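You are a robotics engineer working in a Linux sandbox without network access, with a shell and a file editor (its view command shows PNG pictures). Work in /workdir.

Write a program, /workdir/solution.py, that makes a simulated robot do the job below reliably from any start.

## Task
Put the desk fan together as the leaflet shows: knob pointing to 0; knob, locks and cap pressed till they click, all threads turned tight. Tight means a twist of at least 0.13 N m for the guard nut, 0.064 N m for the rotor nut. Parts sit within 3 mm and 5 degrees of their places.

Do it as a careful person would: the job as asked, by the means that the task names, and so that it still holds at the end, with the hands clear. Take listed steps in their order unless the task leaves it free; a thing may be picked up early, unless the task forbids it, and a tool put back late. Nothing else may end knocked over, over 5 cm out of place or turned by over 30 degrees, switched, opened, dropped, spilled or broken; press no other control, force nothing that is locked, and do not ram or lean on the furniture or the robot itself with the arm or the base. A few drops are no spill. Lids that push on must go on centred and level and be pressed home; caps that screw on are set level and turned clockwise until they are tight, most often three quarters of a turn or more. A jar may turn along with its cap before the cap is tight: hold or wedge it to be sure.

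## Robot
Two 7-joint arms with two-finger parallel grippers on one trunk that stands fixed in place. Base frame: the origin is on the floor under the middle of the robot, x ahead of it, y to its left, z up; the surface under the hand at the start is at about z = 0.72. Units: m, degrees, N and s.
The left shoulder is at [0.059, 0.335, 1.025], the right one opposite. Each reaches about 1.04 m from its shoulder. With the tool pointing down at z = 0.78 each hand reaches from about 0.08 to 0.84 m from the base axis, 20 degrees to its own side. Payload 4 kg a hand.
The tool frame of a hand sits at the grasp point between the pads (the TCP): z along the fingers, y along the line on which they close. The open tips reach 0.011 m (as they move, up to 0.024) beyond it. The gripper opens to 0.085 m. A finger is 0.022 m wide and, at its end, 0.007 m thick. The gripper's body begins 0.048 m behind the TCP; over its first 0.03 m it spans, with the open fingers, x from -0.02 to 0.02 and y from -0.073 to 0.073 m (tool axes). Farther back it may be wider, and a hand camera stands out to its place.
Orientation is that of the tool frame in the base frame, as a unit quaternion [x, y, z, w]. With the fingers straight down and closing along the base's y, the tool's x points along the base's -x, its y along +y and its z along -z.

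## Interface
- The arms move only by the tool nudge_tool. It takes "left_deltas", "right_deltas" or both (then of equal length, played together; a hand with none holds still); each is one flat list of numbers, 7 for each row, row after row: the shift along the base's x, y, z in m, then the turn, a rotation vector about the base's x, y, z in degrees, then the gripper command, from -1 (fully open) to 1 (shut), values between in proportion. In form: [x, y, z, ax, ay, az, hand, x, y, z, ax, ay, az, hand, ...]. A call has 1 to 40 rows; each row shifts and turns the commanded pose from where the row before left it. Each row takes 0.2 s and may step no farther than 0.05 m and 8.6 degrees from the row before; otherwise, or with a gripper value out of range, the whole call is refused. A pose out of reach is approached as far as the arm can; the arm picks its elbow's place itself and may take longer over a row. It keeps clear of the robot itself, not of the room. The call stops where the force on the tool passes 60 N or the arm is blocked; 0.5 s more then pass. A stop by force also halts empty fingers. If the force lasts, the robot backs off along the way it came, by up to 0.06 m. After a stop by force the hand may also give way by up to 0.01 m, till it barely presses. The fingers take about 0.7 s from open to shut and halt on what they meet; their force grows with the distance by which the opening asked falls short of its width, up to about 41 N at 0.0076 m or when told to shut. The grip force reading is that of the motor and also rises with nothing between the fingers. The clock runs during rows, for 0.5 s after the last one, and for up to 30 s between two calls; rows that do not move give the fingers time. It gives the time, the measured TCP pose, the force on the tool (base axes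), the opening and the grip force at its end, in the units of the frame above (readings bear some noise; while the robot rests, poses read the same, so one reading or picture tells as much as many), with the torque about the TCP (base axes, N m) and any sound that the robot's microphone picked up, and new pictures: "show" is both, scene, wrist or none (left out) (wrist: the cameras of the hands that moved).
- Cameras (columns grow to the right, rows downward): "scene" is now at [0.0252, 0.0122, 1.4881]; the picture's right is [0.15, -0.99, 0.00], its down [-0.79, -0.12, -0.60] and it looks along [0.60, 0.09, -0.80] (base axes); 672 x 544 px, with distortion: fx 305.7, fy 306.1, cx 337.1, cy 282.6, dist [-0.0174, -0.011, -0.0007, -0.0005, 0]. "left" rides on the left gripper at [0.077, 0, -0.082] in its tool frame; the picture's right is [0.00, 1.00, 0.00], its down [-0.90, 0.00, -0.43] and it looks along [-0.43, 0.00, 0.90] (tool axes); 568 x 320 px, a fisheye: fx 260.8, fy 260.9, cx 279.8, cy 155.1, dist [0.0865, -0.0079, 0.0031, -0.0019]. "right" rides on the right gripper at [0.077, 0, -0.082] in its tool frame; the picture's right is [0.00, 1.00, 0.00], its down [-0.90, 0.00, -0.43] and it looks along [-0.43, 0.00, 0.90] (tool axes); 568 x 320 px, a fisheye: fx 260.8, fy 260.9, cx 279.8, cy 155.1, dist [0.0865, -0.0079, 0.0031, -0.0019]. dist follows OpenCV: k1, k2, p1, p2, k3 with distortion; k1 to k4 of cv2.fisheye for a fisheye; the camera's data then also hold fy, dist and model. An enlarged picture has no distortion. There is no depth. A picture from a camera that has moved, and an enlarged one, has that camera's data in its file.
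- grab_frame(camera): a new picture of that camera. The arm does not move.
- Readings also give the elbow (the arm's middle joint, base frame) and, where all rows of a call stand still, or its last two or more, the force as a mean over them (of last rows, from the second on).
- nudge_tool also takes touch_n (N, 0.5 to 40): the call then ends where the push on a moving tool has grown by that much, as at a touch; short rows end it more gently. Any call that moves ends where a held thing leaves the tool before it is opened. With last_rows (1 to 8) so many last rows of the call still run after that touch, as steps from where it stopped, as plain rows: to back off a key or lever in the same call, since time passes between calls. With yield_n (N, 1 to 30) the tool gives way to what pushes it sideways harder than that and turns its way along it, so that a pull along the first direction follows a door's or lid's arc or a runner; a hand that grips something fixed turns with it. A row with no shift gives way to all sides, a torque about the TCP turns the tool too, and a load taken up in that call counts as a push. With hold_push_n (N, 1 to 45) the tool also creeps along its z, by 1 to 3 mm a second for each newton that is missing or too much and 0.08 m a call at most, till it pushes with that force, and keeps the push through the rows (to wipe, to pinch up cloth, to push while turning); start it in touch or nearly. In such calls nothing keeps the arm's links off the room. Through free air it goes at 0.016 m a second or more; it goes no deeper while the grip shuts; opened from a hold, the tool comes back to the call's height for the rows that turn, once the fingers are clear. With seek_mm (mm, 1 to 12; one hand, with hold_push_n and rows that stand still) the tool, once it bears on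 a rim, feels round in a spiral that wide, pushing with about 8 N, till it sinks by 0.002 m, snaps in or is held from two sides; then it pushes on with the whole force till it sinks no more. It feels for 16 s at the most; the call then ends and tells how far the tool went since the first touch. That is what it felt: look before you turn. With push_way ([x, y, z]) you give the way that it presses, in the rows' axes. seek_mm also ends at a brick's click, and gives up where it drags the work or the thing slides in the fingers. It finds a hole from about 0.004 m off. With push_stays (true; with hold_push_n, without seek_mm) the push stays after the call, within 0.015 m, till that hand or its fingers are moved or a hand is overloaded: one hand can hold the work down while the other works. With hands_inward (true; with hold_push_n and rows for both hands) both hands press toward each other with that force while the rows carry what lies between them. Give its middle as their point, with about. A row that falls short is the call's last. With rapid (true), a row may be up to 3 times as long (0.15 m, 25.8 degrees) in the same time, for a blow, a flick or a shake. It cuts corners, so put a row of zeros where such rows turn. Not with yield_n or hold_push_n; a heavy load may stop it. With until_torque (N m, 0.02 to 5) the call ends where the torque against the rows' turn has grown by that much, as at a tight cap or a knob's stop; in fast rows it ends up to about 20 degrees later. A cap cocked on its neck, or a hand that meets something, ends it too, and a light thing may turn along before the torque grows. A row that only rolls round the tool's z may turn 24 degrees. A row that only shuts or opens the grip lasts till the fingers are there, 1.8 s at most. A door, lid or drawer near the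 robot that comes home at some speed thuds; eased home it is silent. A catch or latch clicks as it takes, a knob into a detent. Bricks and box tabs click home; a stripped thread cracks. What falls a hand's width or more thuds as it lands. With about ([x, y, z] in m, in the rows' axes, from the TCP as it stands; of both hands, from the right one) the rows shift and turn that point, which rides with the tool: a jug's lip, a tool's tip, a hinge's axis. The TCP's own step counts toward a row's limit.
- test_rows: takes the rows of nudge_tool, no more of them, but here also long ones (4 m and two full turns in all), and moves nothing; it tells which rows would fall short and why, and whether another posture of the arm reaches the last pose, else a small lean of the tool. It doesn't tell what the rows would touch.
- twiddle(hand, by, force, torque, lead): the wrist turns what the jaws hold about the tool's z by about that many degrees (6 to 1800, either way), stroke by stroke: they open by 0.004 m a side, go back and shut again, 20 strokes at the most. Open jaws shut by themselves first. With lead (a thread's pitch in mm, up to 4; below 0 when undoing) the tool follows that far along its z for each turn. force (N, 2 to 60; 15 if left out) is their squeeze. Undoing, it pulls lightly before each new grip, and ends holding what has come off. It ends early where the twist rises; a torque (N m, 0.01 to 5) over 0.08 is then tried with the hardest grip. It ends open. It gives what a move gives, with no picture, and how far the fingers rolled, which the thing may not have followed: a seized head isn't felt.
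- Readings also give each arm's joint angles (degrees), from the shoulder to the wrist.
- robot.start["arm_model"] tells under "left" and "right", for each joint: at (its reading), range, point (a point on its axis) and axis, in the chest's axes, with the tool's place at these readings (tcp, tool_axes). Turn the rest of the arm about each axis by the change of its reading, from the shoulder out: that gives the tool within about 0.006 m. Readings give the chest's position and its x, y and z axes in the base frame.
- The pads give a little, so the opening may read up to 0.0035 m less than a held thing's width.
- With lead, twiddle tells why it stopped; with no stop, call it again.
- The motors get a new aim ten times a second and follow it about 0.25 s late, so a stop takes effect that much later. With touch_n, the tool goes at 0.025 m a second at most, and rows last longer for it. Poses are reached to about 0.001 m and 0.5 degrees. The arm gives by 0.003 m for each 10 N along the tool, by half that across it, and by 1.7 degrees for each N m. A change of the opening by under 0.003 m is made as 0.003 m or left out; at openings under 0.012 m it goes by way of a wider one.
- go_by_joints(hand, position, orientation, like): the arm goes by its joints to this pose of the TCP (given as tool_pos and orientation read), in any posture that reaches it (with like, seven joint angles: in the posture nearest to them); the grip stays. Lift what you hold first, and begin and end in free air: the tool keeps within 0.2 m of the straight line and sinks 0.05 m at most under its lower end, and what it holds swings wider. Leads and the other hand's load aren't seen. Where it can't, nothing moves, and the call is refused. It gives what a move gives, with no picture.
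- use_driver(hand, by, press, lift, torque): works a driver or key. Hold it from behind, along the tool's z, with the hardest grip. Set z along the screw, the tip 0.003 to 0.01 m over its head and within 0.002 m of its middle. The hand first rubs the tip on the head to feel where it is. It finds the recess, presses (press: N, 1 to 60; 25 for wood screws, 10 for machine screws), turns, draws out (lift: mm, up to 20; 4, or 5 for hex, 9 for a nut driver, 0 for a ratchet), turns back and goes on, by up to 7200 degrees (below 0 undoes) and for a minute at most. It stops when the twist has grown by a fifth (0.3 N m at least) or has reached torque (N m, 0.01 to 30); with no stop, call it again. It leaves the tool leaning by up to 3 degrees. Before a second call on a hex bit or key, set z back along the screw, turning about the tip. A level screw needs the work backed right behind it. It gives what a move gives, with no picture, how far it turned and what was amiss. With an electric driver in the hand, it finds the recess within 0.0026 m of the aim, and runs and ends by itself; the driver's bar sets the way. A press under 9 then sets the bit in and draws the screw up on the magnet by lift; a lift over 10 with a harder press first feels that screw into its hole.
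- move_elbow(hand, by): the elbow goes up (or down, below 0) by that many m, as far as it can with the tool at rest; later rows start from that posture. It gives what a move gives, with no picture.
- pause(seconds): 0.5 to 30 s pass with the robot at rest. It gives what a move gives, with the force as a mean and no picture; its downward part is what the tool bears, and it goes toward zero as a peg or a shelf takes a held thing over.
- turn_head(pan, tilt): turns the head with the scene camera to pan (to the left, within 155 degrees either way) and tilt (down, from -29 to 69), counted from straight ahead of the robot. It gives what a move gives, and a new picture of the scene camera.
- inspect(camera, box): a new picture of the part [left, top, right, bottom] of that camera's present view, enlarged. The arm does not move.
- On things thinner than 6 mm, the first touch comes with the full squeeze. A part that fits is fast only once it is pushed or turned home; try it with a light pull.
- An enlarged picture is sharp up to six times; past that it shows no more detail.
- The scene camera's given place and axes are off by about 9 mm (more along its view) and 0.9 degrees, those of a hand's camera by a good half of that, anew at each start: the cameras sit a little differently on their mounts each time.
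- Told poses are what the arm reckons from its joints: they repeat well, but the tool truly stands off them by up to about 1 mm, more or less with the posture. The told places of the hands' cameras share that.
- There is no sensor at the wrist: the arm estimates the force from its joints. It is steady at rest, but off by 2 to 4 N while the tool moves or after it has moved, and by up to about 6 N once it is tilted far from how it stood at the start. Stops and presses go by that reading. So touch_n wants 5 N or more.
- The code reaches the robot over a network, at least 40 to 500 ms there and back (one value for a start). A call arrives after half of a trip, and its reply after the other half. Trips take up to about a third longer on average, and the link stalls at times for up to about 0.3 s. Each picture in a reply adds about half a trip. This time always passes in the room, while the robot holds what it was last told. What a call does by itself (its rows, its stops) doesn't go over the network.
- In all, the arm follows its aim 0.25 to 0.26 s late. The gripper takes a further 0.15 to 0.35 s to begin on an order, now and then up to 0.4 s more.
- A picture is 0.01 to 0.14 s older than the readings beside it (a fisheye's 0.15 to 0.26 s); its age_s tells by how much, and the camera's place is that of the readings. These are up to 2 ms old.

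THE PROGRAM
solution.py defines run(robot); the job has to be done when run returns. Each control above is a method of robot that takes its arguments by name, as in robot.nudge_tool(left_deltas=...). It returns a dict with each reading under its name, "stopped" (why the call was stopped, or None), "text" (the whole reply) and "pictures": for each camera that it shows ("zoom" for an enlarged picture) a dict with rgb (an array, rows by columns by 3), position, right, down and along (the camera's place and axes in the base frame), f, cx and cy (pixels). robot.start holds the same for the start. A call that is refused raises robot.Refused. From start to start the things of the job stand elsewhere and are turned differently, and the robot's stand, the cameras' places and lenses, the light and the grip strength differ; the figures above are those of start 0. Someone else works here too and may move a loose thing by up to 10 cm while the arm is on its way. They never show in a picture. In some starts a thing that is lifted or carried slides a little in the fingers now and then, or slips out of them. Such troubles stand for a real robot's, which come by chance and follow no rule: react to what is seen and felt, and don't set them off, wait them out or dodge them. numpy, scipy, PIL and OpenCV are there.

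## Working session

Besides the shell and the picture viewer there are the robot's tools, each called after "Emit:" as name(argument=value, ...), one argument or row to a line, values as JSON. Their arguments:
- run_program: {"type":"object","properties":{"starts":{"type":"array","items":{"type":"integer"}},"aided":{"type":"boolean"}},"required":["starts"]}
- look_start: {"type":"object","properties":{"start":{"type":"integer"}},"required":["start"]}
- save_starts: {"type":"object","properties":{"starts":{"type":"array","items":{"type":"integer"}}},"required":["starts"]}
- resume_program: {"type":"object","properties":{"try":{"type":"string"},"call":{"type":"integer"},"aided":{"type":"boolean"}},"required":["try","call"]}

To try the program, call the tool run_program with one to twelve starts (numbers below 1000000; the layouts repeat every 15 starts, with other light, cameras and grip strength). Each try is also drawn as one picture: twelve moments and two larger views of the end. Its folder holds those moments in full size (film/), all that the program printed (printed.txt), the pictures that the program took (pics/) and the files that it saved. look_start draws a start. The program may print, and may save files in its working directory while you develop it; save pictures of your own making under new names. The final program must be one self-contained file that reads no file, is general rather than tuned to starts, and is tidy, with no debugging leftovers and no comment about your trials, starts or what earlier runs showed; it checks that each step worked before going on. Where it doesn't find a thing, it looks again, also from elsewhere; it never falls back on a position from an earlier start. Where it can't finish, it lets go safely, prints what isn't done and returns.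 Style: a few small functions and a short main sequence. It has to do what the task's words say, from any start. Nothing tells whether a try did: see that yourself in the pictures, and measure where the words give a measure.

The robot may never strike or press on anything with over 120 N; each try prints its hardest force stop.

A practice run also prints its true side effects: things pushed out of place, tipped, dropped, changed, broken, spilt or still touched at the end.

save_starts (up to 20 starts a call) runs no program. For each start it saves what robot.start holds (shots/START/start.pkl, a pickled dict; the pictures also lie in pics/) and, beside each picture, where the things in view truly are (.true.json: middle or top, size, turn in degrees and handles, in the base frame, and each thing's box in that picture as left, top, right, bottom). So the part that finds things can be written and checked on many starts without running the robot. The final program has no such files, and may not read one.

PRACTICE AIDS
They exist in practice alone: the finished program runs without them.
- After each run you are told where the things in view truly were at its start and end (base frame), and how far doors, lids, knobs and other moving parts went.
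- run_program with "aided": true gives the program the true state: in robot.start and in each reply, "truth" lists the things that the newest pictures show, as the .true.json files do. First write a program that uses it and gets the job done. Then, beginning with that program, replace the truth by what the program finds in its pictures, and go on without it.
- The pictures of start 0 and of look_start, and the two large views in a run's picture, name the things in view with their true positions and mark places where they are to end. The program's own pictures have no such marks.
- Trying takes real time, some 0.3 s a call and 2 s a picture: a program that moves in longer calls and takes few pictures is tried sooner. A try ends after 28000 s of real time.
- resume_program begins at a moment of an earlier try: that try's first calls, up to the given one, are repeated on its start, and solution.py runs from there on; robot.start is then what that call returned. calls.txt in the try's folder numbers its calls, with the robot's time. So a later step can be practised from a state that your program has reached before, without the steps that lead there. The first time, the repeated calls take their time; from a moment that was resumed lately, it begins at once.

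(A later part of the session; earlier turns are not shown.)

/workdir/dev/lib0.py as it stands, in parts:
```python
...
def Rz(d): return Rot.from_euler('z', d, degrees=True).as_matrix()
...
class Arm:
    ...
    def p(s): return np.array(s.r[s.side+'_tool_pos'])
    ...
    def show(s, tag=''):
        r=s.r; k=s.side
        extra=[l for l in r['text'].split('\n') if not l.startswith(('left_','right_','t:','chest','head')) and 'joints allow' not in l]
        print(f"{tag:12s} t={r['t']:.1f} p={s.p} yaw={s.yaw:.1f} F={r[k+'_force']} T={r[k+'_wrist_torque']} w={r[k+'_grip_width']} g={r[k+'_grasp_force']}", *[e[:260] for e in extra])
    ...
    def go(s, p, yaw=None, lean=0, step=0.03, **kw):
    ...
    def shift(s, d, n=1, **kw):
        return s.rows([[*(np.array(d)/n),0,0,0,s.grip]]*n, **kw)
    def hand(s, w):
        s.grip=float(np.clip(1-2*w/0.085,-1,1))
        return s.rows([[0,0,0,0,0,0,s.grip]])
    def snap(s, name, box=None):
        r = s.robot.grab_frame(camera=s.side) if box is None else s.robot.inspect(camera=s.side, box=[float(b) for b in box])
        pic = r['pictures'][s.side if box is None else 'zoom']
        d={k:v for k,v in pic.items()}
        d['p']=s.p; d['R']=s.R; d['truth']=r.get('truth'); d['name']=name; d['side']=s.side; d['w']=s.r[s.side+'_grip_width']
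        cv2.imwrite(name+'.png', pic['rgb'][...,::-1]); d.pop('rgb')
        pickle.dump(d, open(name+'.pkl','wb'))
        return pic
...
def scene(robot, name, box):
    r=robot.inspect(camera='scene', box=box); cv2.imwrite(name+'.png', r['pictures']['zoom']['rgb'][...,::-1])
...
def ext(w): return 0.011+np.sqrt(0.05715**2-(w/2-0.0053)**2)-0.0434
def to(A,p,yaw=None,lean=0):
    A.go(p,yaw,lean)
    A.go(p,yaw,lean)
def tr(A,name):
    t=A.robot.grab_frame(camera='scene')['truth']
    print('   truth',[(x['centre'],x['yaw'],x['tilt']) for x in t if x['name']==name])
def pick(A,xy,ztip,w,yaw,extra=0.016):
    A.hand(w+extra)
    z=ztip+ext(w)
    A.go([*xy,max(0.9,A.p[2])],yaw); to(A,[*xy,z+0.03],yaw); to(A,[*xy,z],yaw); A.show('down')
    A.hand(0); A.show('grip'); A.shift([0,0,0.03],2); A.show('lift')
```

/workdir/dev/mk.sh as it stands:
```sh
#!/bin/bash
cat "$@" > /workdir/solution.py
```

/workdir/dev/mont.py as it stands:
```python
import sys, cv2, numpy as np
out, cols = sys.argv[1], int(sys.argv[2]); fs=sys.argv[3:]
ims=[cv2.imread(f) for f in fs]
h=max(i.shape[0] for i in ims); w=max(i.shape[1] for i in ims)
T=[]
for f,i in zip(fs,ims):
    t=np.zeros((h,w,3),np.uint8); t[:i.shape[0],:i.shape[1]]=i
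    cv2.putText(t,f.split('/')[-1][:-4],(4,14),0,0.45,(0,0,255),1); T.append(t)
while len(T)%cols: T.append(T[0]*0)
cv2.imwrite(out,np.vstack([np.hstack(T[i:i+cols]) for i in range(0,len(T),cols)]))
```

```bash
cd /workdir/runs; d=$(ls | tail -1); echo $d; head -c 1500 $d/printed.txt
```

```text
006_start0
0.003 [0.4789 0.125  0.7873] [0.4788 0.1251 0.7851] [0.6, 0.2, 1.6]
0.002 [0.4778 0.1252 0.7875] [0.4776 0.1259 0.7852] [1.8, 1.5, 1.4]
0.0015 [0.4769 0.1252 0.7873] [0.4756 0.1256 0.778 ] [1.1, 1.4, 0.5]
0.001 [0.4762 0.1248 0.7879] [0.4762 0.1256 0.7765] [0.5, 0.0, 6.0]
-0.001 [0.4741 0.1248 0.7876] [0.4751 0.1249 0.7764] [1.9, 2.1, 2.2]
-0.002 [0.4733 0.125  0.7876] [0.4741 0.1247 0.7767] [2.8, 1.8, 2.2]
seek         t=91.3 p=[0.4733 0.1258 0.7763] yaw=169.0 F=[1.7, 0.7, 1.7] T=[-0.12, 0.35, 0.02] w=0.0273 g=40.7 the right tool went since the first touch: [-0.0063, 0.0004, -0.0088] stopped in row 5 (right hand): it sank and bears again, or is held from two sides; the commanded pose is now the measured one
[0.46, 0.71, 8.44]
right_wrist_torque: [-0.12, 0.35, 0.02]
right_grip_width: 0.0273
right_grasp_force: 40.7
right_joint angles: [34.4, 60.4, -30.7, 66.2, 31.4, 60.8, 102.0]
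right_elbow: [0.3642, -0.13, 1.2349]
right joints allow a turn about the tool's z of: [330.0, -80.0]
the right tool went since the first touch: [-0.0063, 0.0004, -0.0088]
chest position: [0.0, -0.0001, 1.0249]
chest axes: [[1.0, 0.0, 0.0], [0.0, 1.0, 0.0], [0.0, 0.0, 1.0]]
head pan, tilt: [8.6, 52.8]
stopped in row 5 (right hand): it sank and bears again, or is held from two sides; the commanded pose is now the measured one
['stopped', 'text', 't', 'left_tool_pos', 'left_orientation', 'left_force', 'left_mean force', 'left_wrist_torque', 'left_grip_width', 'left_grasp_force', 'left_joint angles', 'left
```

```bash
cd /workdir/dev; tail -n 2 ../runs/006_start0/calls.txt; cat >> lib0.py <<'EOF'
def probe(A,c,z0,depth,offs,yaw,n=6):
    for o in offs:
        to(A,[c[0]+o[0]/1000,c[1]+o[1]/1000,z0],yaw+(o[2] if len(o)>2 else 0)); p=A.p
        A.shift([0,0,-depth],int(depth/0.002)+1,touch_n=n); print('  probe',o,'from',p,'to',A.p,A.r[A.side+'_force'],A.r[A.side+'_grip_width'])
        A.shift([0,0,z0-A.p[2]],3)
EOF
cat > e5.py <<'EOF'
def run(robot):
    R=Arm(robot,'right'); L=Arm(robot,'left')
    R.shift([0,0,0.12],4); R.go([0.45,-0.3,1.0],150)
    c=np.array([0.4863,0.362]); g=c+0.094*Rz(4)[:2,1]
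    pick(L,g,0.769-0.011,0.006,-176,0.016); tr(L,'rear fan guard')
    L.go([*g,0.95],-176); a=np.array([0.5965,0.1237]); g=a+0.094*Rz(-1.15)[:2,1]
    to(L,[*g,0.95],-181.15); L.show('over'); tr(L,'rear fan guard'); L.snap('rg_over',[124,0,444,320])
    z=0.865-0.011+ext(0.006)
    to(L,[*g,z+0.016],-181.15); L.show('over'); tr(L,'rear fan guard'); L.snap('rg_low',[0,0,320,320]); scene(robot,'rg_scene',[270,200,380,300])
    probe(L,g,z+0.008,0.011,[(0,0),(1,0),(2,0),(0,1),(0,2),(-1,0),(0,-1),(0,0)],-181.15); print(z)
    L.shift([0,0,-0.011],6,touch_n=6); L.show('set');tr(L,'rear fan guard')
    L.hand(0.022); L.shift([0,0,0.06],3); tr(L,'rear fan guard'); tr(L,'desk fan base'); L.snap('rg_done',[0,0,320,320])
EOF
./mk.sh lib0.py e5.py
```

```text
70 107.5 s nudge_tool
71 107.7 s grab_frame
```

Emit:
resume_program(
  try="006_start0",
  call=71,
  aided=true,
)

```text
start 0: the program ran to its end; ended at 183 s after 60 calls; force stops 1, the hardest at 60 N; side effects: none; picture: runs/007_start0/film.png
truly, at the start (base frame, m): desk fan base middle [0.557, 0.124, 0.798], turned -91.0 degrees; rear fan guard middle [0.486, 0.361, 0.753], turned -86.0 degrees; fan rotor middle [0.681, 0.409, 0.737], turned -41.0 degrees; front fan guard middle [0.502, -0.17, 0.748], turned -90.0 degrees; speed knob middle [0.725, -0.125, 0.732], turned -90.0 degrees; guard nut middle [0.644, 0.283, 0.731], turned -86.0 degrees; rotor nut middle [0.719, 0.288, 0.732], turned -86.0 degrees; guard lock middle [0.625, -0.089, 0.731], turned -94.0 degrees; guard lock middle [0.644, -0.198, 0.731], turned -29.0 degrees; guard lock middle [0.687, -0.278, 0.731], turned -84.0 degrees; guard lock middle [0.629, -0.248, 0.731], turned 120.0 degrees; centre cap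 middle [0.744, -0.213, 0.73], turned 90.0 degrees; rotor draining tray middle [0.574, 0.367, 0.726], turned -86.0 degrees; guard draining tray middle [0.59, -0.17, 0.726], turned -90.0 degrees
truly, at the end (base frame, m): desk fan base middle [0.555, 0.124, 0.798], turned -91.0 degrees; rear fan guard middle [0.509, 0.341, 0.753], turned -87.0 degrees; fan rotor middle [0.681, 0.409, 0.737], turned -41.0 degrees; front fan guard middle [0.502, -0.17, 0.748], turned -90.0 degrees; speed knob middle [0.473, 0.126, 0.757], turned -89.0 degrees; guard nut middle [0.644, 0.283, 0.731], turned -86.0 degrees; rotor nut middle [0.719, 0.288, 0.732], turned -86.0 degrees; guard lock middle [0.625, -0.089, 0.731], turned -94.0 degrees; guard lock middle [0.644, -0.198, 0.731], turned -29.0 degrees; guard lock middle [0.687, -0.278, 0.731], turned -84.0 degrees; guard lock middle [0.629, -0.248, 0.731], turned 120.0 degrees; centre cap middle [0.744, -0.213, 0.73], turned 90.0 degrees; rotor draining tray middle [0.574, 0.367, 0.726], turned -86.0 degrees; guard draining tray middle [0.59, -0.17, 0.726], turned -90.0 degrees; screwdriver middle [0.83, -0.369, 0.731], turned 84.0 degrees
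truly, parts that move: left teal door pivot pin slides from 0 (shut) to 8 (open) mm: -0 at the start, -0 to -0 on the way, -0 at the end
down         t=121.8 p=[0.4799 0.456  0.7837] yaw=-175.9 F=[0.0, -1.5, 2.2] T=[0.26, 0.03, 0.06] w=0.0217 g=0.3 stops so far: 1, the hardest at 60 N
grip         t=123.2 p=[0.4798 0.4558 0.7828] yaw=-175.9 F=[0.3, -2.0, 1.6] T=[0.42, 0.12, -0.03] w=0.0 g=33.3 stops so far: 1, the hardest at 60 N
lift         t=124.3 p=[0.4798 0.4559 0.8135] yaw=-175.9 F=[-1.4, -2.4, 1.2] T=[0.41, -0.24, -0.05] w=0.0 g=32.3 stops so far: 1, the hardest at 60 N
   truth [([0.509, 0.341, 0.753], -87.0, 0)]
over         t=129.9 p=[0.5984 0.2171 0.9507] yaw=-181.3 F=[-1.7, -1.3, 1.8] T=[0.15, -0.16, -0.01] w=0.0 g=33.0 stops so far: 1, the hardest at 60 N
   truth [([0.509, 0.341, 0.753], -87.0, 0)]
over         t=132.7 p=[0.5982 0.2177 0.8957] yaw=-180.8 F=[0.1, -1.7, 0.3] T=[0.33, -0.01, 0.01] w=0.0 g=32.8 stops so far: 1, the hardest at 60 N
   truth [([0.509, 0.341, 0.753], -87.0, 0)]
  probe (0, 0) from [0.599  0.2173 0.8871] to [0.5989 0.2184 0.8764] [-2.4, -1.7, 2.2] 0.0
  probe (1, 0) from [0.5998 0.2171 0.8868] to [0.5992 0.217  0.8748] [-2.0, 0.2, 2.1] 0.0
  probe (2, 0) from [0.6001 0.2181 0.8864] to [0.6002 0.2177 0.8753] [-1.5, -0.7, 2.5] 0.0
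  probe (0, 1) from [0.5977 0.2193 0.8865] to [0.5981 0.2187 0.8758] [-2.1, -1.8, -0.3] 0.0
  probe (0, 2) from [0.5984 0.2201 0.8868] to [0.5981 0.2202 0.8757] [-0.2, -2.8, 0.6] 0.0
  probe (-1, 0) from [0.5969 0.2173 0.8868] to [0.5973 0.218  0.876 ] [-0.9, -1.6, 0.3] 0.0
  probe (0, -1) from [0.5992 0.217  0.8874] to [0.5984 0.2167 0.8754] [-0.7, -2.4, 1.8] 0.0
  probe (0, 0) from [0.5984 0.2182 0.8866] to [0.5974 0.2179 0.8753] [-2.1, -1.6, 3.2] 0.0
0.8787036995298904
set          t=179.1 p=[0.5976 0.2187 0.876 ] yaw=-180.9 F=[0.1, -3.1, 1.2] T=[0.47, 0.0, 0.17] w=0.0 g=33.1 stops so far: 1, the hardest at 60 N
   truth [([0.509, 0.341, 0.753], -87.0, 0)]
   truth [([0.509, 0.341, 0.753], -87.0, 0)]
   truth [([0.555, 0.124, 0.798], -91.0, 0)]
```

```bash
cd /workdir/runs; d=$(ls | tail -1); echo $d; head -c 900 $d/printed.txt;  python3 /workdir/dev/mont.py /tmp/a.png 2 $d/rg_*.png; tail -n 1 $d/calls.txt
```

```text
007_start0
down         t=121.8 p=[0.4799 0.456  0.7837] yaw=-175.9 F=[0.0, -1.5, 2.2] T=[0.26, 0.03, 0.06] w=0.0217 g=0.3 stops so far: 1, the hardest at 60 N
grip         t=123.2 p=[0.4798 0.4558 0.7828] yaw=-175.9 F=[0.3, -2.0, 1.6] T=[0.42, 0.12, -0.03] w=0.0 g=33.3 stops so far: 1, the hardest at 60 N
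lift         t=124.3 p=[0.4798 0.4559 0.8135] yaw=-175.9 F=[-1.4, -2.4, 1.2] T=[0.41, -0.24, -0.05] w=0.0 g=32.3 stops so far: 1, the hardest at 60 N
   truth [([0.509, 0.341, 0.753], -87.0, 0)]
over         t=129.9 p=[0.5984 0.2171 0.9507] yaw=-181.3 F=[-1.7, -1.3, 1.8] T=[0.15, -0.16, -0.01] w=0.0 g=33.0 stops so far: 1, the hardest at 60 N
   truth [([0.509, 0.341, 0.753], -87.0, 0)]
over         t=132.7 p=[0.5982 0.2177 0.8957] yaw=-180.8 F=[0.1, -1.7, 0.3] T=[0.33, -0.01, 0.01] w=0.0 g=32.8 stops so far: 1, the hardest at 60 N
   truth [([0.509, 0.341, 0.753], -87.0, 0)]
  probe (0, 0) from 131 182.9 s inspect
```

View /tmp/a.png

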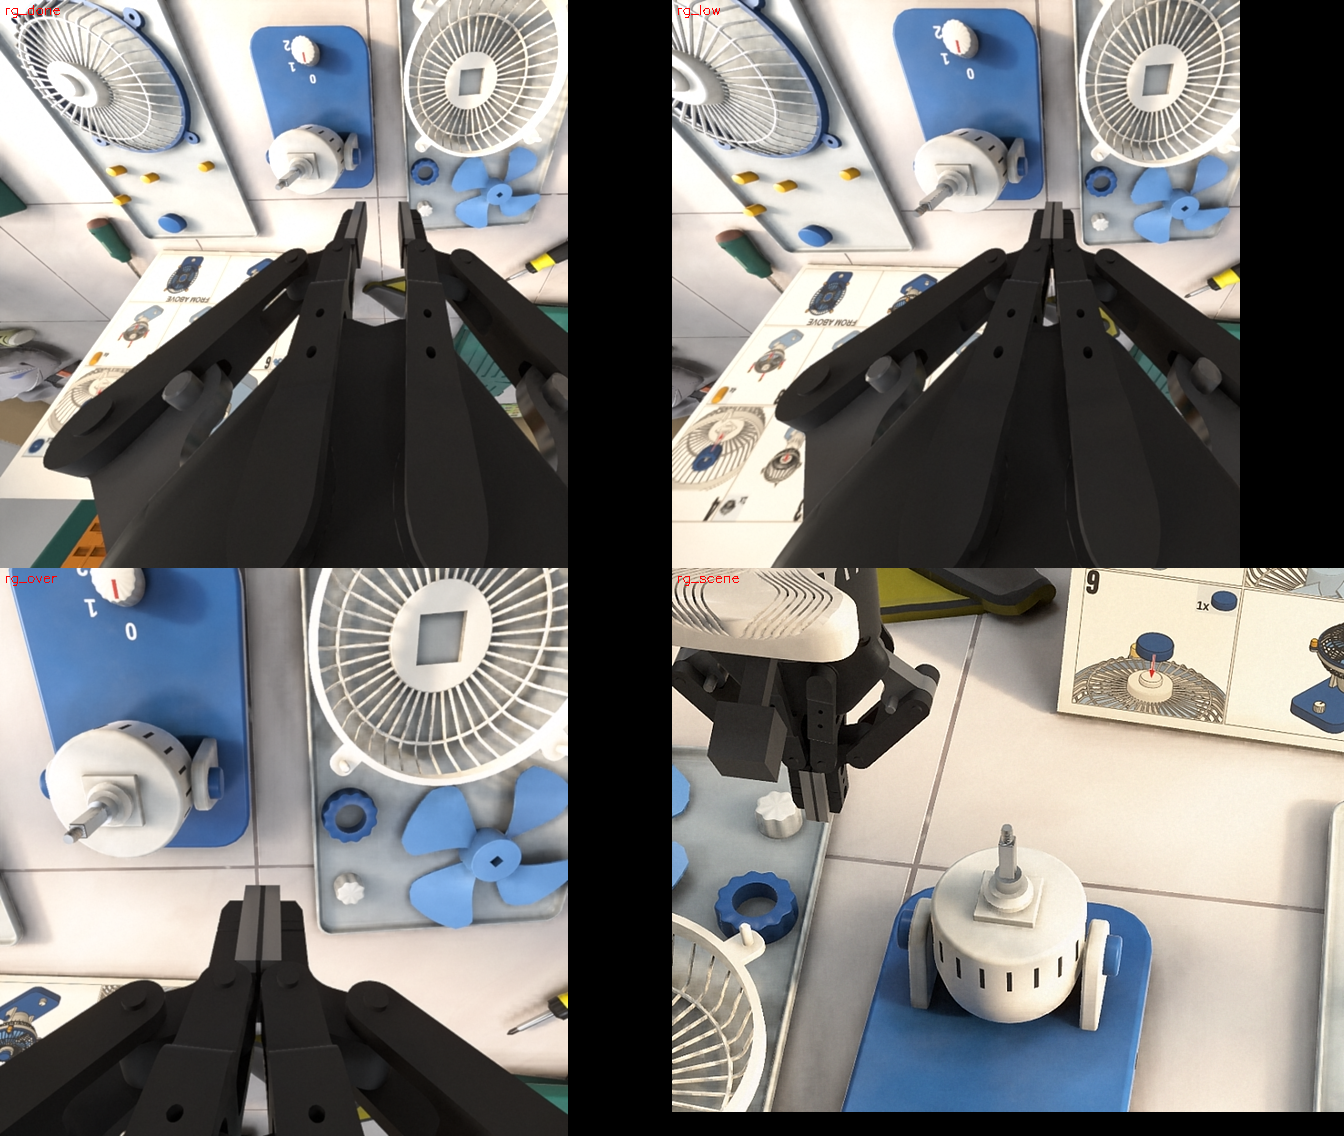

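```bash
cd /workdir/dev; sed -i "s/and 'joints allow' not in l/and 'joints allow' not in l and 'stops so far' not in l/; s/print('   truth',\[(x\['centre'\],x\['yaw'\],x\['tilt'\]) for x in t if x\['name'\]==name\])/print('   truth',name,[(x['centre'],x['yaw'],x['tilt']) for x in t if x['name']==name])/" lib0.py
cat >> lib0.py <<'EOF'
def tw(A,**k):
    A.r=A.robot.twiddle(hand=A.side,**k); A.grip=1-2*A.r[A.side+'_grip_width']/0.085; A.show('twiddle')
EOF
cat > e5.py <<'EOF'
def run(robot):
    R=Arm(robot,'right'); L=Arm(robot,'left')
    c=np.array([0.509,0.3415]); g=c+0.094*Rz(3)[:2,1]
    pick(L,g,0.769-0.011,0.006,-177,0.016); tr(L,'rear fan guard')
    L.go([*g,0.95],-177); a=np.array([0.5945,0.1240]); g=a+0.094*Rz(-1.15)[:2,1]
    to(L,[*g,0.95],-181.15); L.show('over'); tr(L,'rear fan guard'); L.snap('rg_over',[30,0,330,300])
    z=0.865-0.011+ext(0.006)
    to(L,[*g,z+0.016],-181.15); L.show('over'); tr(L,'rear fan guard'); L.snap('rg_low',[60,70,220,230]); scene(robot,'rg_scene',[270,200,380,300])
    probe(L,g,z+0.008,0.011,[(0,0),(1,0),(2,0),(0,1),(0,2),(-1,0),(0,-1),(0,0)],-181.15); print(z)
    L.shift([0,0,-0.011],6,touch_n=6); L.show('set');tr(L,'rear fan guard')
    L.hand(0.022); L.shift([0,0,0.06],3); tr(L,'rear fan guard'); tr(L,'desk fan base'); L.snap('rg_done',[100,60,260,220])
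EOF
./mk.sh lib0.py e5.py
```

```text
(no output)
```

Emit:
resume_program(
  try="007_start0",
  call=131,
  aided=true,
)

```text
start 0: the program ran to its end; ended at 254 s after 58 calls; force stops 0; side effects: none; picture: runs/008_start0/film.png
truly, at the start (base frame, m): desk fan base middle [0.557, 0.124, 0.798], turned -91.0 degrees; rear fan guard middle [0.486, 0.361, 0.753], turned -86.0 degrees; fan rotor middle [0.681, 0.409, 0.737], turned -41.0 degrees; front fan guard middle [0.502, -0.17, 0.748], turned -90.0 degrees; speed knob middle [0.725, -0.125, 0.732], turned -90.0 degrees; guard nut middle [0.644, 0.283, 0.731], turned -86.0 degrees; rotor nut middle [0.719, 0.288, 0.732], turned -86.0 degrees; guard lock middle [0.625, -0.089, 0.731], turned -94.0 degrees; guard lock middle [0.644, -0.198, 0.731], turned -29.0 degrees; guard lock middle [0.687, -0.278, 0.731], turned -84.0 degrees; guard lock middle [0.629, -0.248, 0.731], turned 120.0 degrees; centre cap middle [0.744, -0.213, 0.73], turned 90.0 degrees; rotor draining tray middle [0.574, 0.367, 0.726], turned -86.0 degrees; guard draining tray middle [0.59, -0.17, 0.726], turned -90.0 degrees
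truly, at the end (base frame, m): desk fan base middle [0.555, 0.124, 0.798], turned -91.0 degrees; rear fan guard middle [0.589, 0.124, 0.852], turned -88.0 degrees; fan rotor middle [0.681, 0.409, 0.737], turned -41.0 degrees; front fan guard middle [0.502, -0.17, 0.748], turned -90.0 degrees; speed knob middle [0.473, 0.126, 0.757], turned -89.0 degrees; guard nut middle [0.644, 0.283, 0.731], turned -86.0 degrees; rotor nut middle [0.719, 0.288, 0.732], turned -86.0 degrees; guard lock middle [0.625, -0.089, 0.731], turned -94.0 degrees; guard lock middle [0.644, -0.198, 0.731], turned -29.0 degrees; guard lock middle [0.687, -0.278, 0.731], turned -84.0 degrees; guard lock middle [0.629, -0.248, 0.731], turned 120.0 degrees; centre cap middle [0.744, -0.213, 0.73], turned 90.0 degrees; rotor draining tray middle [0.574, 0.367, 0.726], turned -86.0 degrees; guard draining tray middle [0.59, -0.17, 0.726], turned -90.0 degrees; screwdriver middle [0.83, -0.369, 0.731], turned 84.0 degrees
truly, parts that move: left teal door pivot pin slides from 0 (shut) to 8 (open) mm: -0 at the start, -0 to -0 on the way, -0 at the end
down         t=191.2 p=[0.5038 0.4355 0.7832] yaw=-177.3 F=[-1.6, -2.1, 0.8] T=[0.4, -0.2, 0.11] w=0.022 g=0.1
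grip         t=193.2 p=[0.5039 0.4355 0.7831] yaw=-177.1 F=[-1.3, -2.0, 0.7] T=[0.39, -0.19, 0.14] w=0.0063 g=40.5
lift         t=194.3 p=[0.5041 0.4358 0.8135] yaw=-177.1 F=[-2.2, -2.8, 0.8] T=[0.54, -0.27, -0.09] w=0.0063 g=40.0
   truth rear fan guard [([0.509, 0.342, 0.783], -88.0, 0)]
over         t=199.9 p=[0.5965 0.2184 0.9503] yaw=-181.0 F=[0.1, -0.3, 0.8] T=[0.25, 0.06, -0.07] w=0.0063 g=39.7
   truth rear fan guard [([0.594, 0.124, 0.92], -92.0, 0)]
over         t=202.9 p=[0.5963 0.2179 0.8948] yaw=-181.1 F=[-0.6, -1.6, 0.2] T=[0.42, -0.03, 0.09] w=0.0063 g=39.9
   truth rear fan guard [([0.591, 0.124, 0.862], -94.0, 1)]
  probe (0, 0) from [0.5967 0.218  0.8867] to [0.5969 0.2201 0.8779] [-0.6, 1.4, 4.5] 0.0063
  probe (1, 0) from [0.5984 0.2179 0.8868] to [0.5982 0.2187 0.8814] [-0.5, 0.2, 2.0] 0.0063
  probe (2, 0) from [0.5984 0.2176 0.8868] to [0.5989 0.2182 0.8822] [-0.5, 1.2, 1.9] 0.0063
  probe (0, 1) from [0.5964 0.2188 0.8863] to [0.5968 0.2203 0.8769] [3.9, 1.4, 3.7] 0.0063
  probe (0, 2) from [0.5963 0.2193 0.8863] to [0.5975 0.2202 0.8767] [0.8, -0.6, 5.9] 0.0063
  probe (-1, 0) from [0.5958 0.218  0.8863] to [0.5959 0.218  0.8784] [-2.2, -0.9, 5.8] 0.0066
  probe (0, -1) from [0.5965 0.2167 0.8865] to [0.5972 0.2176 0.879 ] [-0.7, 0.2, 7.1] 0.0063
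  probe (0, 0) from [0.5966 0.2173 0.8865] to [0.5971 0.218  0.879 ] [-0.2, -0.7, 7.6] 0.0063
0.8787036995298904
set          t=249.0 p=[0.5973 0.2183 0.8764] yaw=-180.9 F=[-0.8, 0.8, 6.8] T=[-0.02, 0.03, 0.13] w=0.0066 g=40.3
   truth rear fan guard [([0.594, 0.124, 0.855], -94.0, 6)]
   truth rear fan guard [([0.589, 0.124, 0.852], -88.0, 5)]
   truth desk fan base [([0.555, 0.124, 0.798], -91.0, 0)]
```

```bash
cd /workdir/runs; d=$(ls | tail -1); echo $d; python3 /workdir/dev/mont.py /tmp/a.png 2 $d/rg_*.png; tail -n 1 $d/calls.txt
```

```text
008_start0
189 254.0 s inspect
```

View /tmp/a.png

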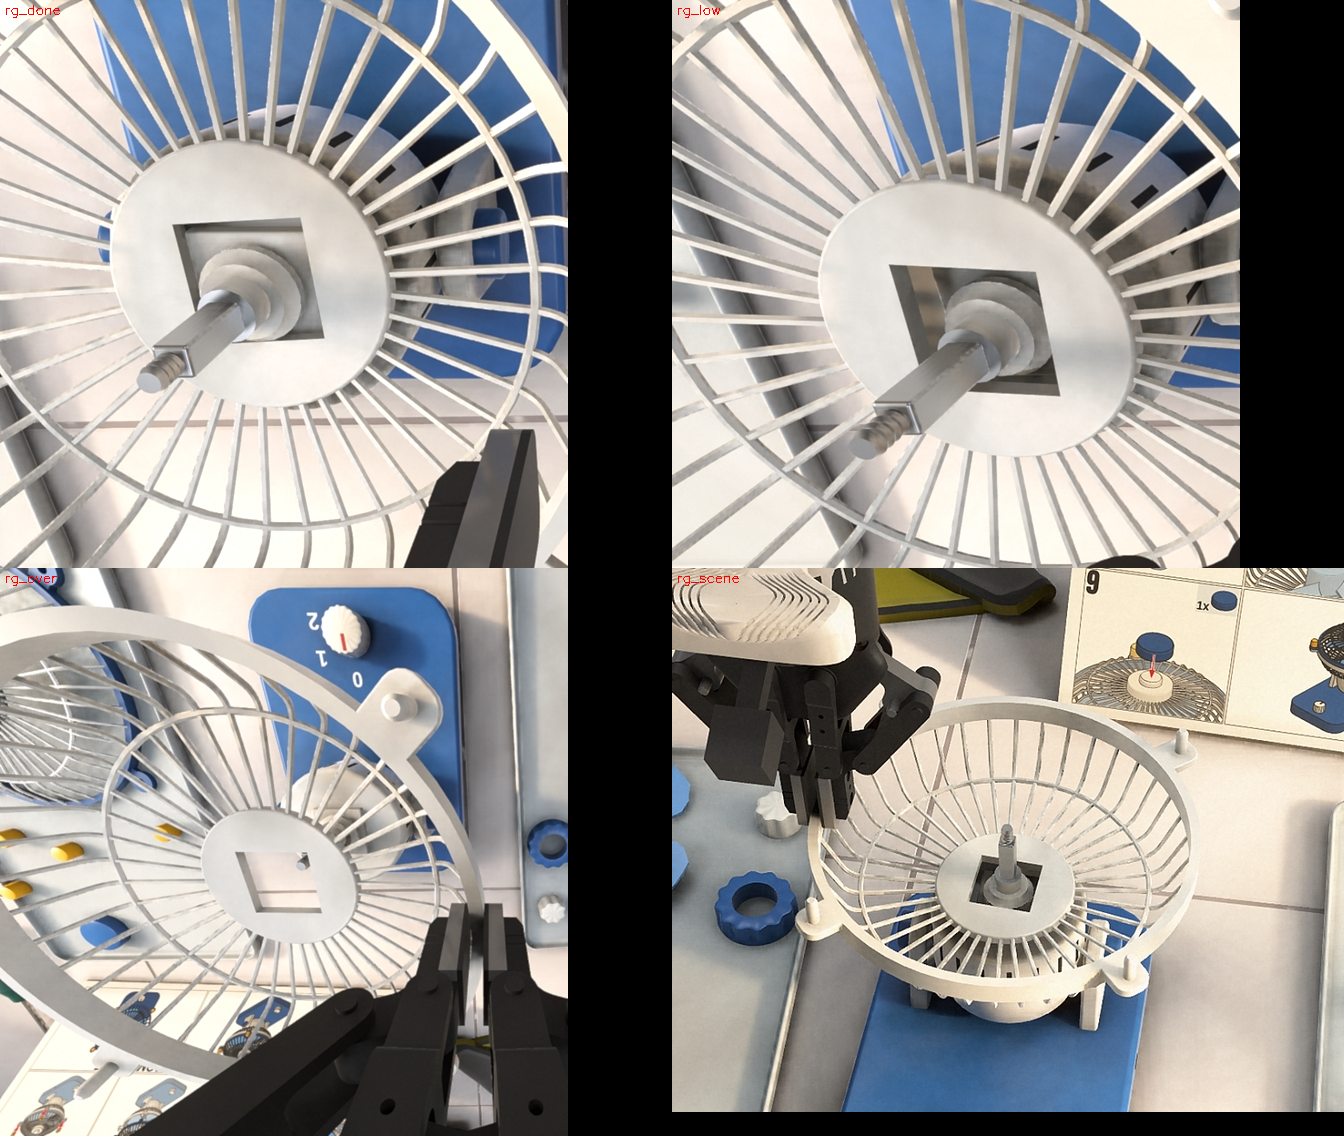

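```bash
cd /workdir/dev; cat > /tmp/t.py <<'EOF'
import pickle, numpy as np
from scipy.spatial.transform import Rotation as Rot
np.set_printoptions(precision=4, suppress=True, linewidth=200)
for i in range(0,15,3):
    s=pickle.load(open(f'/workdir/shots/{i}/start.pkl','rb'))
    for k in ('left','right'):
        p=s['pictures'][k]; R=Rot.from_quat(s[k+'_orientation']).as_matrix()
        print(i,k,R.T@(p['position']-s[k+'_tool_pos']),R.T@p['along'],R.T@p['right'],p['f'],p['cx'],p['cy'],p['rgb'].shape)
EOF
python3 /tmp/t.py
cat > p0_head.py <<'EOF'
"""Puts the desk fan together, in the order of its leaflet.

Every part is known by the shape of its edges. The hand cameras, first calibrated on the fan's
base, find a part before it is gripped, measure it in the fingers and check it once it is placed.
Lengths are in metres and angles in degrees; the drawings of the parts are in millimetres.
"""
from collections import namedtuple

import cv2
import numpy as np
from scipy.optimize import least_squares
from scipy.spatial.transform import Rotation

MM = 0.001
TABLE = 0.72
UP = np.array([0.0, 0.0, 1.0])
RNG = np.random.default_rng(0)


class Trouble(Exception):
    """A step that could not be done."""


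# ---------------------------------------------------------------- poses

def pose(at=(0, 0, 0), yaw=0.0):
    """The upright pose at a place, as a 4 x 4 matrix."""
    return twist([*at, 0, 0, np.radians(yaw)])


def twist(six):
    """The pose for a shift and a rotation vector."""
    out = np.eye(4)
    out[:3, :3], out[:3, 3] = Rotation.from_rotvec(six[3:]).as_matrix(), six[:3]
    return out


def moved(frame, points):
    return np.asarray(points) @ frame[:3, :3].T + frame[:3, 3]


def raised(frame, height):
    return pose(UP * height) @ frame


def inv(frame):
    return np.linalg.inv(frame)


def unit(vectors):
    return vectors / (np.linalg.norm(vectors, axis=-1, keepdims=True) + 1e-12)


def wrap(angle, period=360):
    return (angle + period / 2) % period - period / 2


def bearing(vector):
    return np.degrees(np.arctan2(vector[1], vector[0]))


def yaw_of(frame):
    return bearing(frame[:, 1]) - 90


def tilt_of(frame):
    return np.degrees(np.arccos(np.clip(frame[2, 2], -1, 1)))


def apart(a, b):
    """The level distance between two poses."""
    return np.linalg.norm(a[:2, 3] - b[:2, 3])


EOF
cat > p1_models.py <<'EOF'
# ---------------------------------------------------------------- drawings of the parts

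def edge(points, outward, z, fillet=0.0, facing=1):
    """Rows of: a point on a level edge, the normals of its wall and its face, its rounding."""
    rows = np.zeros((len(points), 10))
    rows[:, :2], rows[:, 2], rows[:, 3:5] = np.multiply(points, MM), z * MM, outward
    rows[:, 8], rows[:, 9] = facing, fillet * MM
    return rows


def spokes(count, start=0.0, span=360.0):
    angles = np.radians(start + span * (np.arange(count) + 0.5) / count)
    return np.c_[np.cos(angles), np.sin(angles)]


def circle(radius, z, count=48, hole=False, at=(0, 0), arc=(0, 360), **kind):
    out = spokes(count, *arc)
    return edge(out * radius + at, -out if hole else out, z, **kind)


def box(half_x, half_y, z, count=12, corner=1.0, hole=False, at=(0, 0), **kind):
    half, along = np.array([half_x, half_y]), np.linspace(-1, 1, count)[:, None]
    out = np.repeat(spokes(4, -45).round(), count, axis=0)
    points = out * half + np.tile(along, (4, 1)) * abs(out[:, ::-1]) * (half - corner)
    return edge(points + at, -out if hole else out, z, **kind)


def fluted(radius, depth, lobes, z, phase, count=96):
    angles = np.radians(360 * (np.arange(count) + 0.5) / count)
    reach = radius - depth * (1 - np.cos(lobes * (angles - np.radians(phase)))) / 2
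    points = spokes(count) * reach[:, None]
    along = unit(np.roll(points, -1, axis=0) - np.roll(points, 1, axis=0))
    return edge(points, along[:, ::-1] * [1, -1], z)


def dots(points, z):
    return np.c_[points, np.full(len(points), z)] * MM


CORNERS = np.array([(75, 75), (-75, 75), (-75, -75), (75, -75)])
EOF
cat > p2_vision.py <<'EOF'
# ---------------------------------------------------------------- seeing

class View:
    """An undistorted picture with the pose of its camera, corrected for the way it is mounted."""

    def __init__(self, picture, mount=np.zeros(6), blocked=None):
        self.told = camera_pose(picture)
        self.camera = self.told @ twist(mount)
        self.focal, self.centre = picture["f"], np.array([picture["cx"], picture["cy"]])
        self.rgb, self.blocked = picture["rgb"], blocked
        self.log = np.log(cv2.GaussianBlur(self.rgb.astype(np.float32), (0, 0), 0.8) + 25)

    def project(self, points):
        local = moved(inv(self.camera), points)
        return local[..., :2] / np.maximum(local[..., 2:], MM) * self.focal + self.centre

    def shows(self, points):
        pixels = self.project(points)
        inside = ((pixels > 3) & (pixels < np.array(self.log.shape[1::-1]) - 4)).all(axis=-1)
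        return inside & ~self.blocked(points, self.camera[:3, 3]) if self.blocked else inside


def camera_pose(picture):
    out = pose(picture["position"])
    axes = np.array([picture["right"], picture["down"], picture["along"]]).T
    out[:3, :3] = Rotation.from_matrix(axes).as_matrix()
    return out


def sample(image, pixels):
    return cv2.remap(image, pixels.astype(np.float32), None, cv2.INTER_LINEAR,
                     borderMode=cv2.BORDER_REPLICATE)


def hidden(points, eye, drums):
    """Which points lie behind one of the upright drums (radius, bottom, top)."""
    out = np.zeros(len(points), bool)
    ray = eye - points
    nearest = -(points[:, :2] * ray[:, :2]).sum(1) / ((ray[:, :2] ** 2).sum(1) + 1e-12)
    for radius, bottom, top in np.multiply(drums, MM):
        ends = (np.array([[bottom], [top]]) - points[:, 2]) / (ray[:, 2] + 1e-12)
        first, last = np.maximum(ends.min(0), 0), ends.max(0)
        closest = points[:, :2] + ray[:, :2] * np.clip(nearest, first, last)[:, None]
        out |= (last > first) & (np.linalg.norm(closest, axis=1) < radius - 0.5 * MM)
    return out


def visible_edges(view, shape, where):
    """The edge points of a shape that the view should show, and their directions."""
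    eye = moved(inv(where), view.camera[:3, 3])
    points, wall, face, fillet = np.split(shape.edges, [3, 6, 9], axis=1)
    along, ray = np.cross(wall, face), eye - points
    sides = ((ray * wall).sum(1) > 0).astype(int) + ((ray * face).sum(1) > 0)
    bulge = unit(np.cross(along, ray))
    bulge *= np.sign((bulge * (wall + face)).sum(1, keepdims=True))
    keep = ((sides == 1) | (sides == 2) & (fillet[:, 0] == 0)) & ~hidden(points, eye, shape.drums)
    points = moved(where, points + fillet * (bulge - wall - face))
    keep &= view.shows(points)
    return points[keep], along[keep] @ where[:3, :3].T, np.flatnonzero(keep)


def edge_candidates(view, points, along, span, count=6):
    """The strongest edges of the picture across each point: offsets (m), strengths, normals."""
    ray = points - view.camera[:3, 3]
    normal = unit(np.cross(ray, along))
    pixels = view.project(points)
    ahead = unit(view.project(points + along * MM) - pixels)
    across = (view.project(points + normal * MM) - pixels) / MM
    square = ahead[:, ::-1] * [1, -1]
    scale = (across * square).sum(1)
    half = int(min(span * abs(scale).max(), 200)) + 4
    grid = pixels[:, None] + np.arange(-half, half + 1)[:, None] * square[:, None]
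    profile = np.mean([sample(view.log, grid + s * ahead[:, None]) for s in range(-2, 3)], axis=0)
    slope = np.linalg.norm(profile[:, 2:] - profile[:, :-2], axis=2) / 2
    before, middle, after = slope[:, :-2], slope[:, 1:-1], slope[:, 2:]
    peaks = np.where((middle > before) & (middle >= after), middle, 0)
    fine = np.clip((before - after) / (2 * (before - 2 * middle + after) - 1e-9), -0.5, 0.5)
    best = np.argsort(-peaks, axis=1)[:, :count]
    offsets = (best - half + 2 + np.take_along_axis(fine, best, 1)) / scale[:, None]
    peaks = np.take_along_axis(peaks, best, 1) ** 2
    return offsets, peaks / (peaks + 0.025 ** 2), normal


Fit = namedtuple("Fit", "pose score points normals weights index")


def fit(view, shape, guess, spread, about=None, starts=120):
    """The pose near a guess at which a shape's edges lie best on those of the picture.

    spread: how far off the guess may be, in mm and degrees along the axes of the frame `about`.
    """
    about = guess if about is None else about
    spread = np.r_[np.multiply(spread[:3], MM), np.radians(spread[3:])]
    grain = max(np.linalg.norm(guess[:3, 3] - view.camera[:3, 3]) / view.focal, 0.2 * MM)
    state, where = np.zeros(6), guess
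    for share, count in ((1, starts), (0.25, starts // 4), (0, 1)):
        points, along, index = visible_edges(view, shape, where)
        if len(points) < 10:
            return Fit(guess, 0.0, points, points, np.zeros(len(points)), index)
        normal = unit(np.cross(points - view.camera[:3, 3], along))
        jacobian = np.c_[normal @ about[:3, :3],
                         np.cross(points - about[:3, 3], normal) @ about[:3, :3]] * spread
        span = share * np.median(np.linalg.norm(jacobian, axis=1)) + 2 * grain
        offsets, strength, normal = edge_candidates(view, points, along, 3 * span)
        steps = RNG.normal(size=(count, 6)) * share * (np.arange(count) > 0)[:, None]
        for slack in np.r_[np.geomspace(span / 2, grain, 7), grain, grain]:
            misses = offsets - (steps @ jacobian.T)[..., None]
            votes = strength / (1 + (misses / slack) ** 2) ** 2
            weight, miss = votes.max(2), np.take_along_axis(misses, votes.argmax(2)[..., None], 2)
            pull = (weight[..., None] * jacobian).swapaxes(1, 2) / (3 * slack) ** 2
            steps += np.linalg.solve(pull @ jacobian + np.eye(6),
                                     pull @ miss - (state + steps)[..., None])[..., 0]
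        best = np.argmax(weight.mean(1) - 0.004 * ((state + steps) ** 2).sum(1))
        state = state + steps[best]
        where = about @ twist(state * spread) @ inv(about) @ guess
    return Fit(where, weight[0].mean(), points + normal * miss[0], normal, weight[0], index)


EOF
cat > dbg.py <<'EOF'
def overlay(view, shape, where, name=None, text=''):
    im = np.ascontiguousarray(view.rgb[..., ::-1]).copy()
    pts, _, _ = visible_edges(view, shape, where)
    for u in view.project(pts):
        cv2.circle(im, (int(round(u[0]*8)), int(round(u[1]*8))), 8, (0, 0, 255), -1, cv2.LINE_AA, 3)
    cv2.putText(im, text, (4, im.shape[0]-8), 0, 0.45, (0, 255, 0), 1)
    if name: cv2.imwrite(name, im)
    return im
def pstr(T):
    return f"({T[0,3]*1000:.2f},{T[1,3]*1000:.2f},{T[2,3]*1000:.2f}) yaw {yaw_of(T):.2f} tilt ({np.degrees(T[0,2]):.2f},{np.degrees(T[1,2]):.2f})"
EOF
cat > ld.py <<'EOF'
import glob, pickle, time
for _f in ('p0_head','p1_models','p2_vision','dbg'): exec(open(f'/workdir/dev/{_f}.py').read())
np.set_printoptions(precision=4, suppress=True, linewidth=200)
def load(fn, mount=np.zeros(6)):
    d=pickle.load(open(fn+'.pkl','rb')); d['rgb']=cv2.imread(fn+'.png')[...,::-1].copy()
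    v=View(d,mount); v.d=d; return v
def tile(ims,fn,cols=3,k=1):
    h=max(i.shape[0] for i in ims); w=max(i.shape[1] for i in ims)
    T=[np.pad(i,((0,h-i.shape[0]),(0,w-i.shape[1]),(0,0))) for i in ims]
    while len(T)%cols: T.append(T[0]*0)
    o=np.vstack([np.hstack(T[i:i+cols]) for i in range(0,len(T),cols)])
    cv2.imwrite(fn,cv2.resize(o,None,fx=k,fy=k,interpolation=cv2.INTER_AREA))
EOF
cat > /tmp/t.py <<'EOF'
exec(open('/workdir/dev/ld.py').read())
S=namedtuple('S','edges drums')
cl=np.load('/workdir/dev/calL1.npy'); cr=np.load('/workdir/dev/calR1.npy')
D3='/workdir/runs/003_start0/'
def base(p):
    return [box(75+p[0],110+p[0],28,count=24,corner=32,fillet=2.5,at=(0,-40+p[5])), box(75+p[1],110+p[1],0,count=12,corner=32,fillet=2.5,facing=-1,at=(0,-40+p[5])),
            circle(40+p[2],100,64,fillet=2),box(15.75+p[3],15.75+p[3],104,count=6,corner=2,fillet=0.5),circle(2.4+p[4],156,12)]
G=base(np.zeros(6)); sh=S(np.vstack(G),[(40,30,100),(13,104,114),(5,114,155)]); gid=np.concatenate([[i]*len(g) for i,g in enumerate(G)])
ims=[]
for i in range(9):
    v=load(D3+f'base{i}_z',cl); t=time.time()
    f=fit(v,sh,pose([0.599,0.121,0.72],-90),[3,3,1,0,0,2])
    pts,al,idx=visible_edges(v,sh,f.pose)
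    e=sh.edges[f.index]; P0=moved(f.pose,e[:,:3]); out=np.sign((((e[:,3:6]+e[:,6:9])@f.pose[:3,:3].T)*f.normals).sum(1))
    ok=len(idx)==len(f.index)
    r=((f.points-pts)*f.normals).sum(1)*out*1000 if ok else f.weights*0
    print(i,pstr(f.pose),round(f.score,2),round(time.time()-t,2),[ (round(np.median(r[gid[f.index]==k]),2).item() if (gid[f.index]==k).any() else None) for k in range(5)])
    ims.append(overlay(v,sh,f.pose))
tile([ims[i] for i in (0,3,7)],'/tmp/a.png')
EOF
python3 /tmp/t.py
```

```text
0 left [ 0.0771  0.0001 -0.0815] [-0.4295  0.0008  0.9031] [0.0018 1.     0.0001] 260.8 279.8 155.1 (320, 568, 3)
0 right [ 0.0766 -0.0008 -0.0815] [-0.4298  0.0002  0.9029] [0.0024 1.     0.0009] 260.8 279.8 155.1 (320, 568, 3)
3 left [ 0.0767 -0.0003 -0.0814] [-0.4309  0.0005  0.9024] [0.0016 1.     0.0002] 260.8 279.8 155.1 (320, 568, 3)
3 right [ 0.0763  0.0006 -0.0813] [-0.4305  0.0001  0.9026] [-0.0002  1.     -0.0002] 260.8 279.8 155.1 (320, 568, 3)
6 left [ 0.0771 -0.0003 -0.0813] [-0.4295  0.0004  0.903 ] [ 0.0001  1.     -0.0004] 260.8 279.8 155.1 (320, 568, 3)
6 right [ 0.0764 -0.0001 -0.0815] [-0.428   0.0001  0.9037] [-0.0002  1.     -0.0001] 260.8 279.8 155.1 (320, 568, 3)
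9 left [ 0.0769 -0.0001 -0.0814] [-0.4303  0.0004  0.9027] [-0.001   1.     -0.0009] 260.8 279.8 155.1 (320, 568, 3)
9 right [ 0.0763  0.0001 -0.0811] [-0.4301  0.0009  0.9028] [-0.0007  1.     -0.0013] 260.8 279.8 155.1 (320, 568, 3)
12 left [ 0.0771 -0.0005 -0.0812] [-0.4297 -0.0001  0.9029] [-0.0016  1.     -0.0007] 260.8 279.8 155.1 (320, 568, 3)
12 right [ 0.0759 -0.0001 -0.0814] [-0.4301  0.0011  0.9028] [-0.0007  1.     -0.0015] 260.8 279.8 155.1 (320, 568, 3)
0 (597.42,122.91,720.01) yaw -90.94 tilt (0.00,0.00) 0.49 0.04 [0.05, None, -0.0, -0.03, -0.1]
1 (597.10,124.08,719.84) yaw -90.57 tilt (0.00,0.00) 0.51 0.03 [-0.28, None, 0.23, -0.09, 0.05]
2 (595.79,123.83,720.37) yaw -90.78 tilt (0.00,0.00) 0.5 0.03 [-0.02, None, 0.2, 0.13, 0.24]
3 (596.31,124.09,719.06) yaw -91.03 tilt (0.00,0.00) 0.55 0.03 [-0.14, None, 0.84, 0.29, 0.03]
4 (597.16,122.92,720.11) yaw -91.14 tilt (0.00,0.00) 0.46 0.03 [-0.04, None, 0.49, -0.42, 0.15]
5 (596.21,123.83,719.91) yaw -91.38 tilt (0.00,0.00) 0.44 0.03 [-0.09, None, 0.78, 0.0, -0.02]
6 (595.61,123.70,720.01) yaw -91.51 tilt (0.00,0.00) 0.49 0.03 [-0.11, None, 0.36, -0.24, 0.18]
7 (595.44,123.14,720.37) yaw -90.78 tilt (0.00,0.00) 0.53 0.03 [-0.06, None, 0.07, -0.02, 0.32]
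8 (595.87,123.07,720.35) yaw -91.09 tilt (0.00,0.00) 0.48 0.04 [-0.02, None, 0.3, -0.35, 0.14]
```

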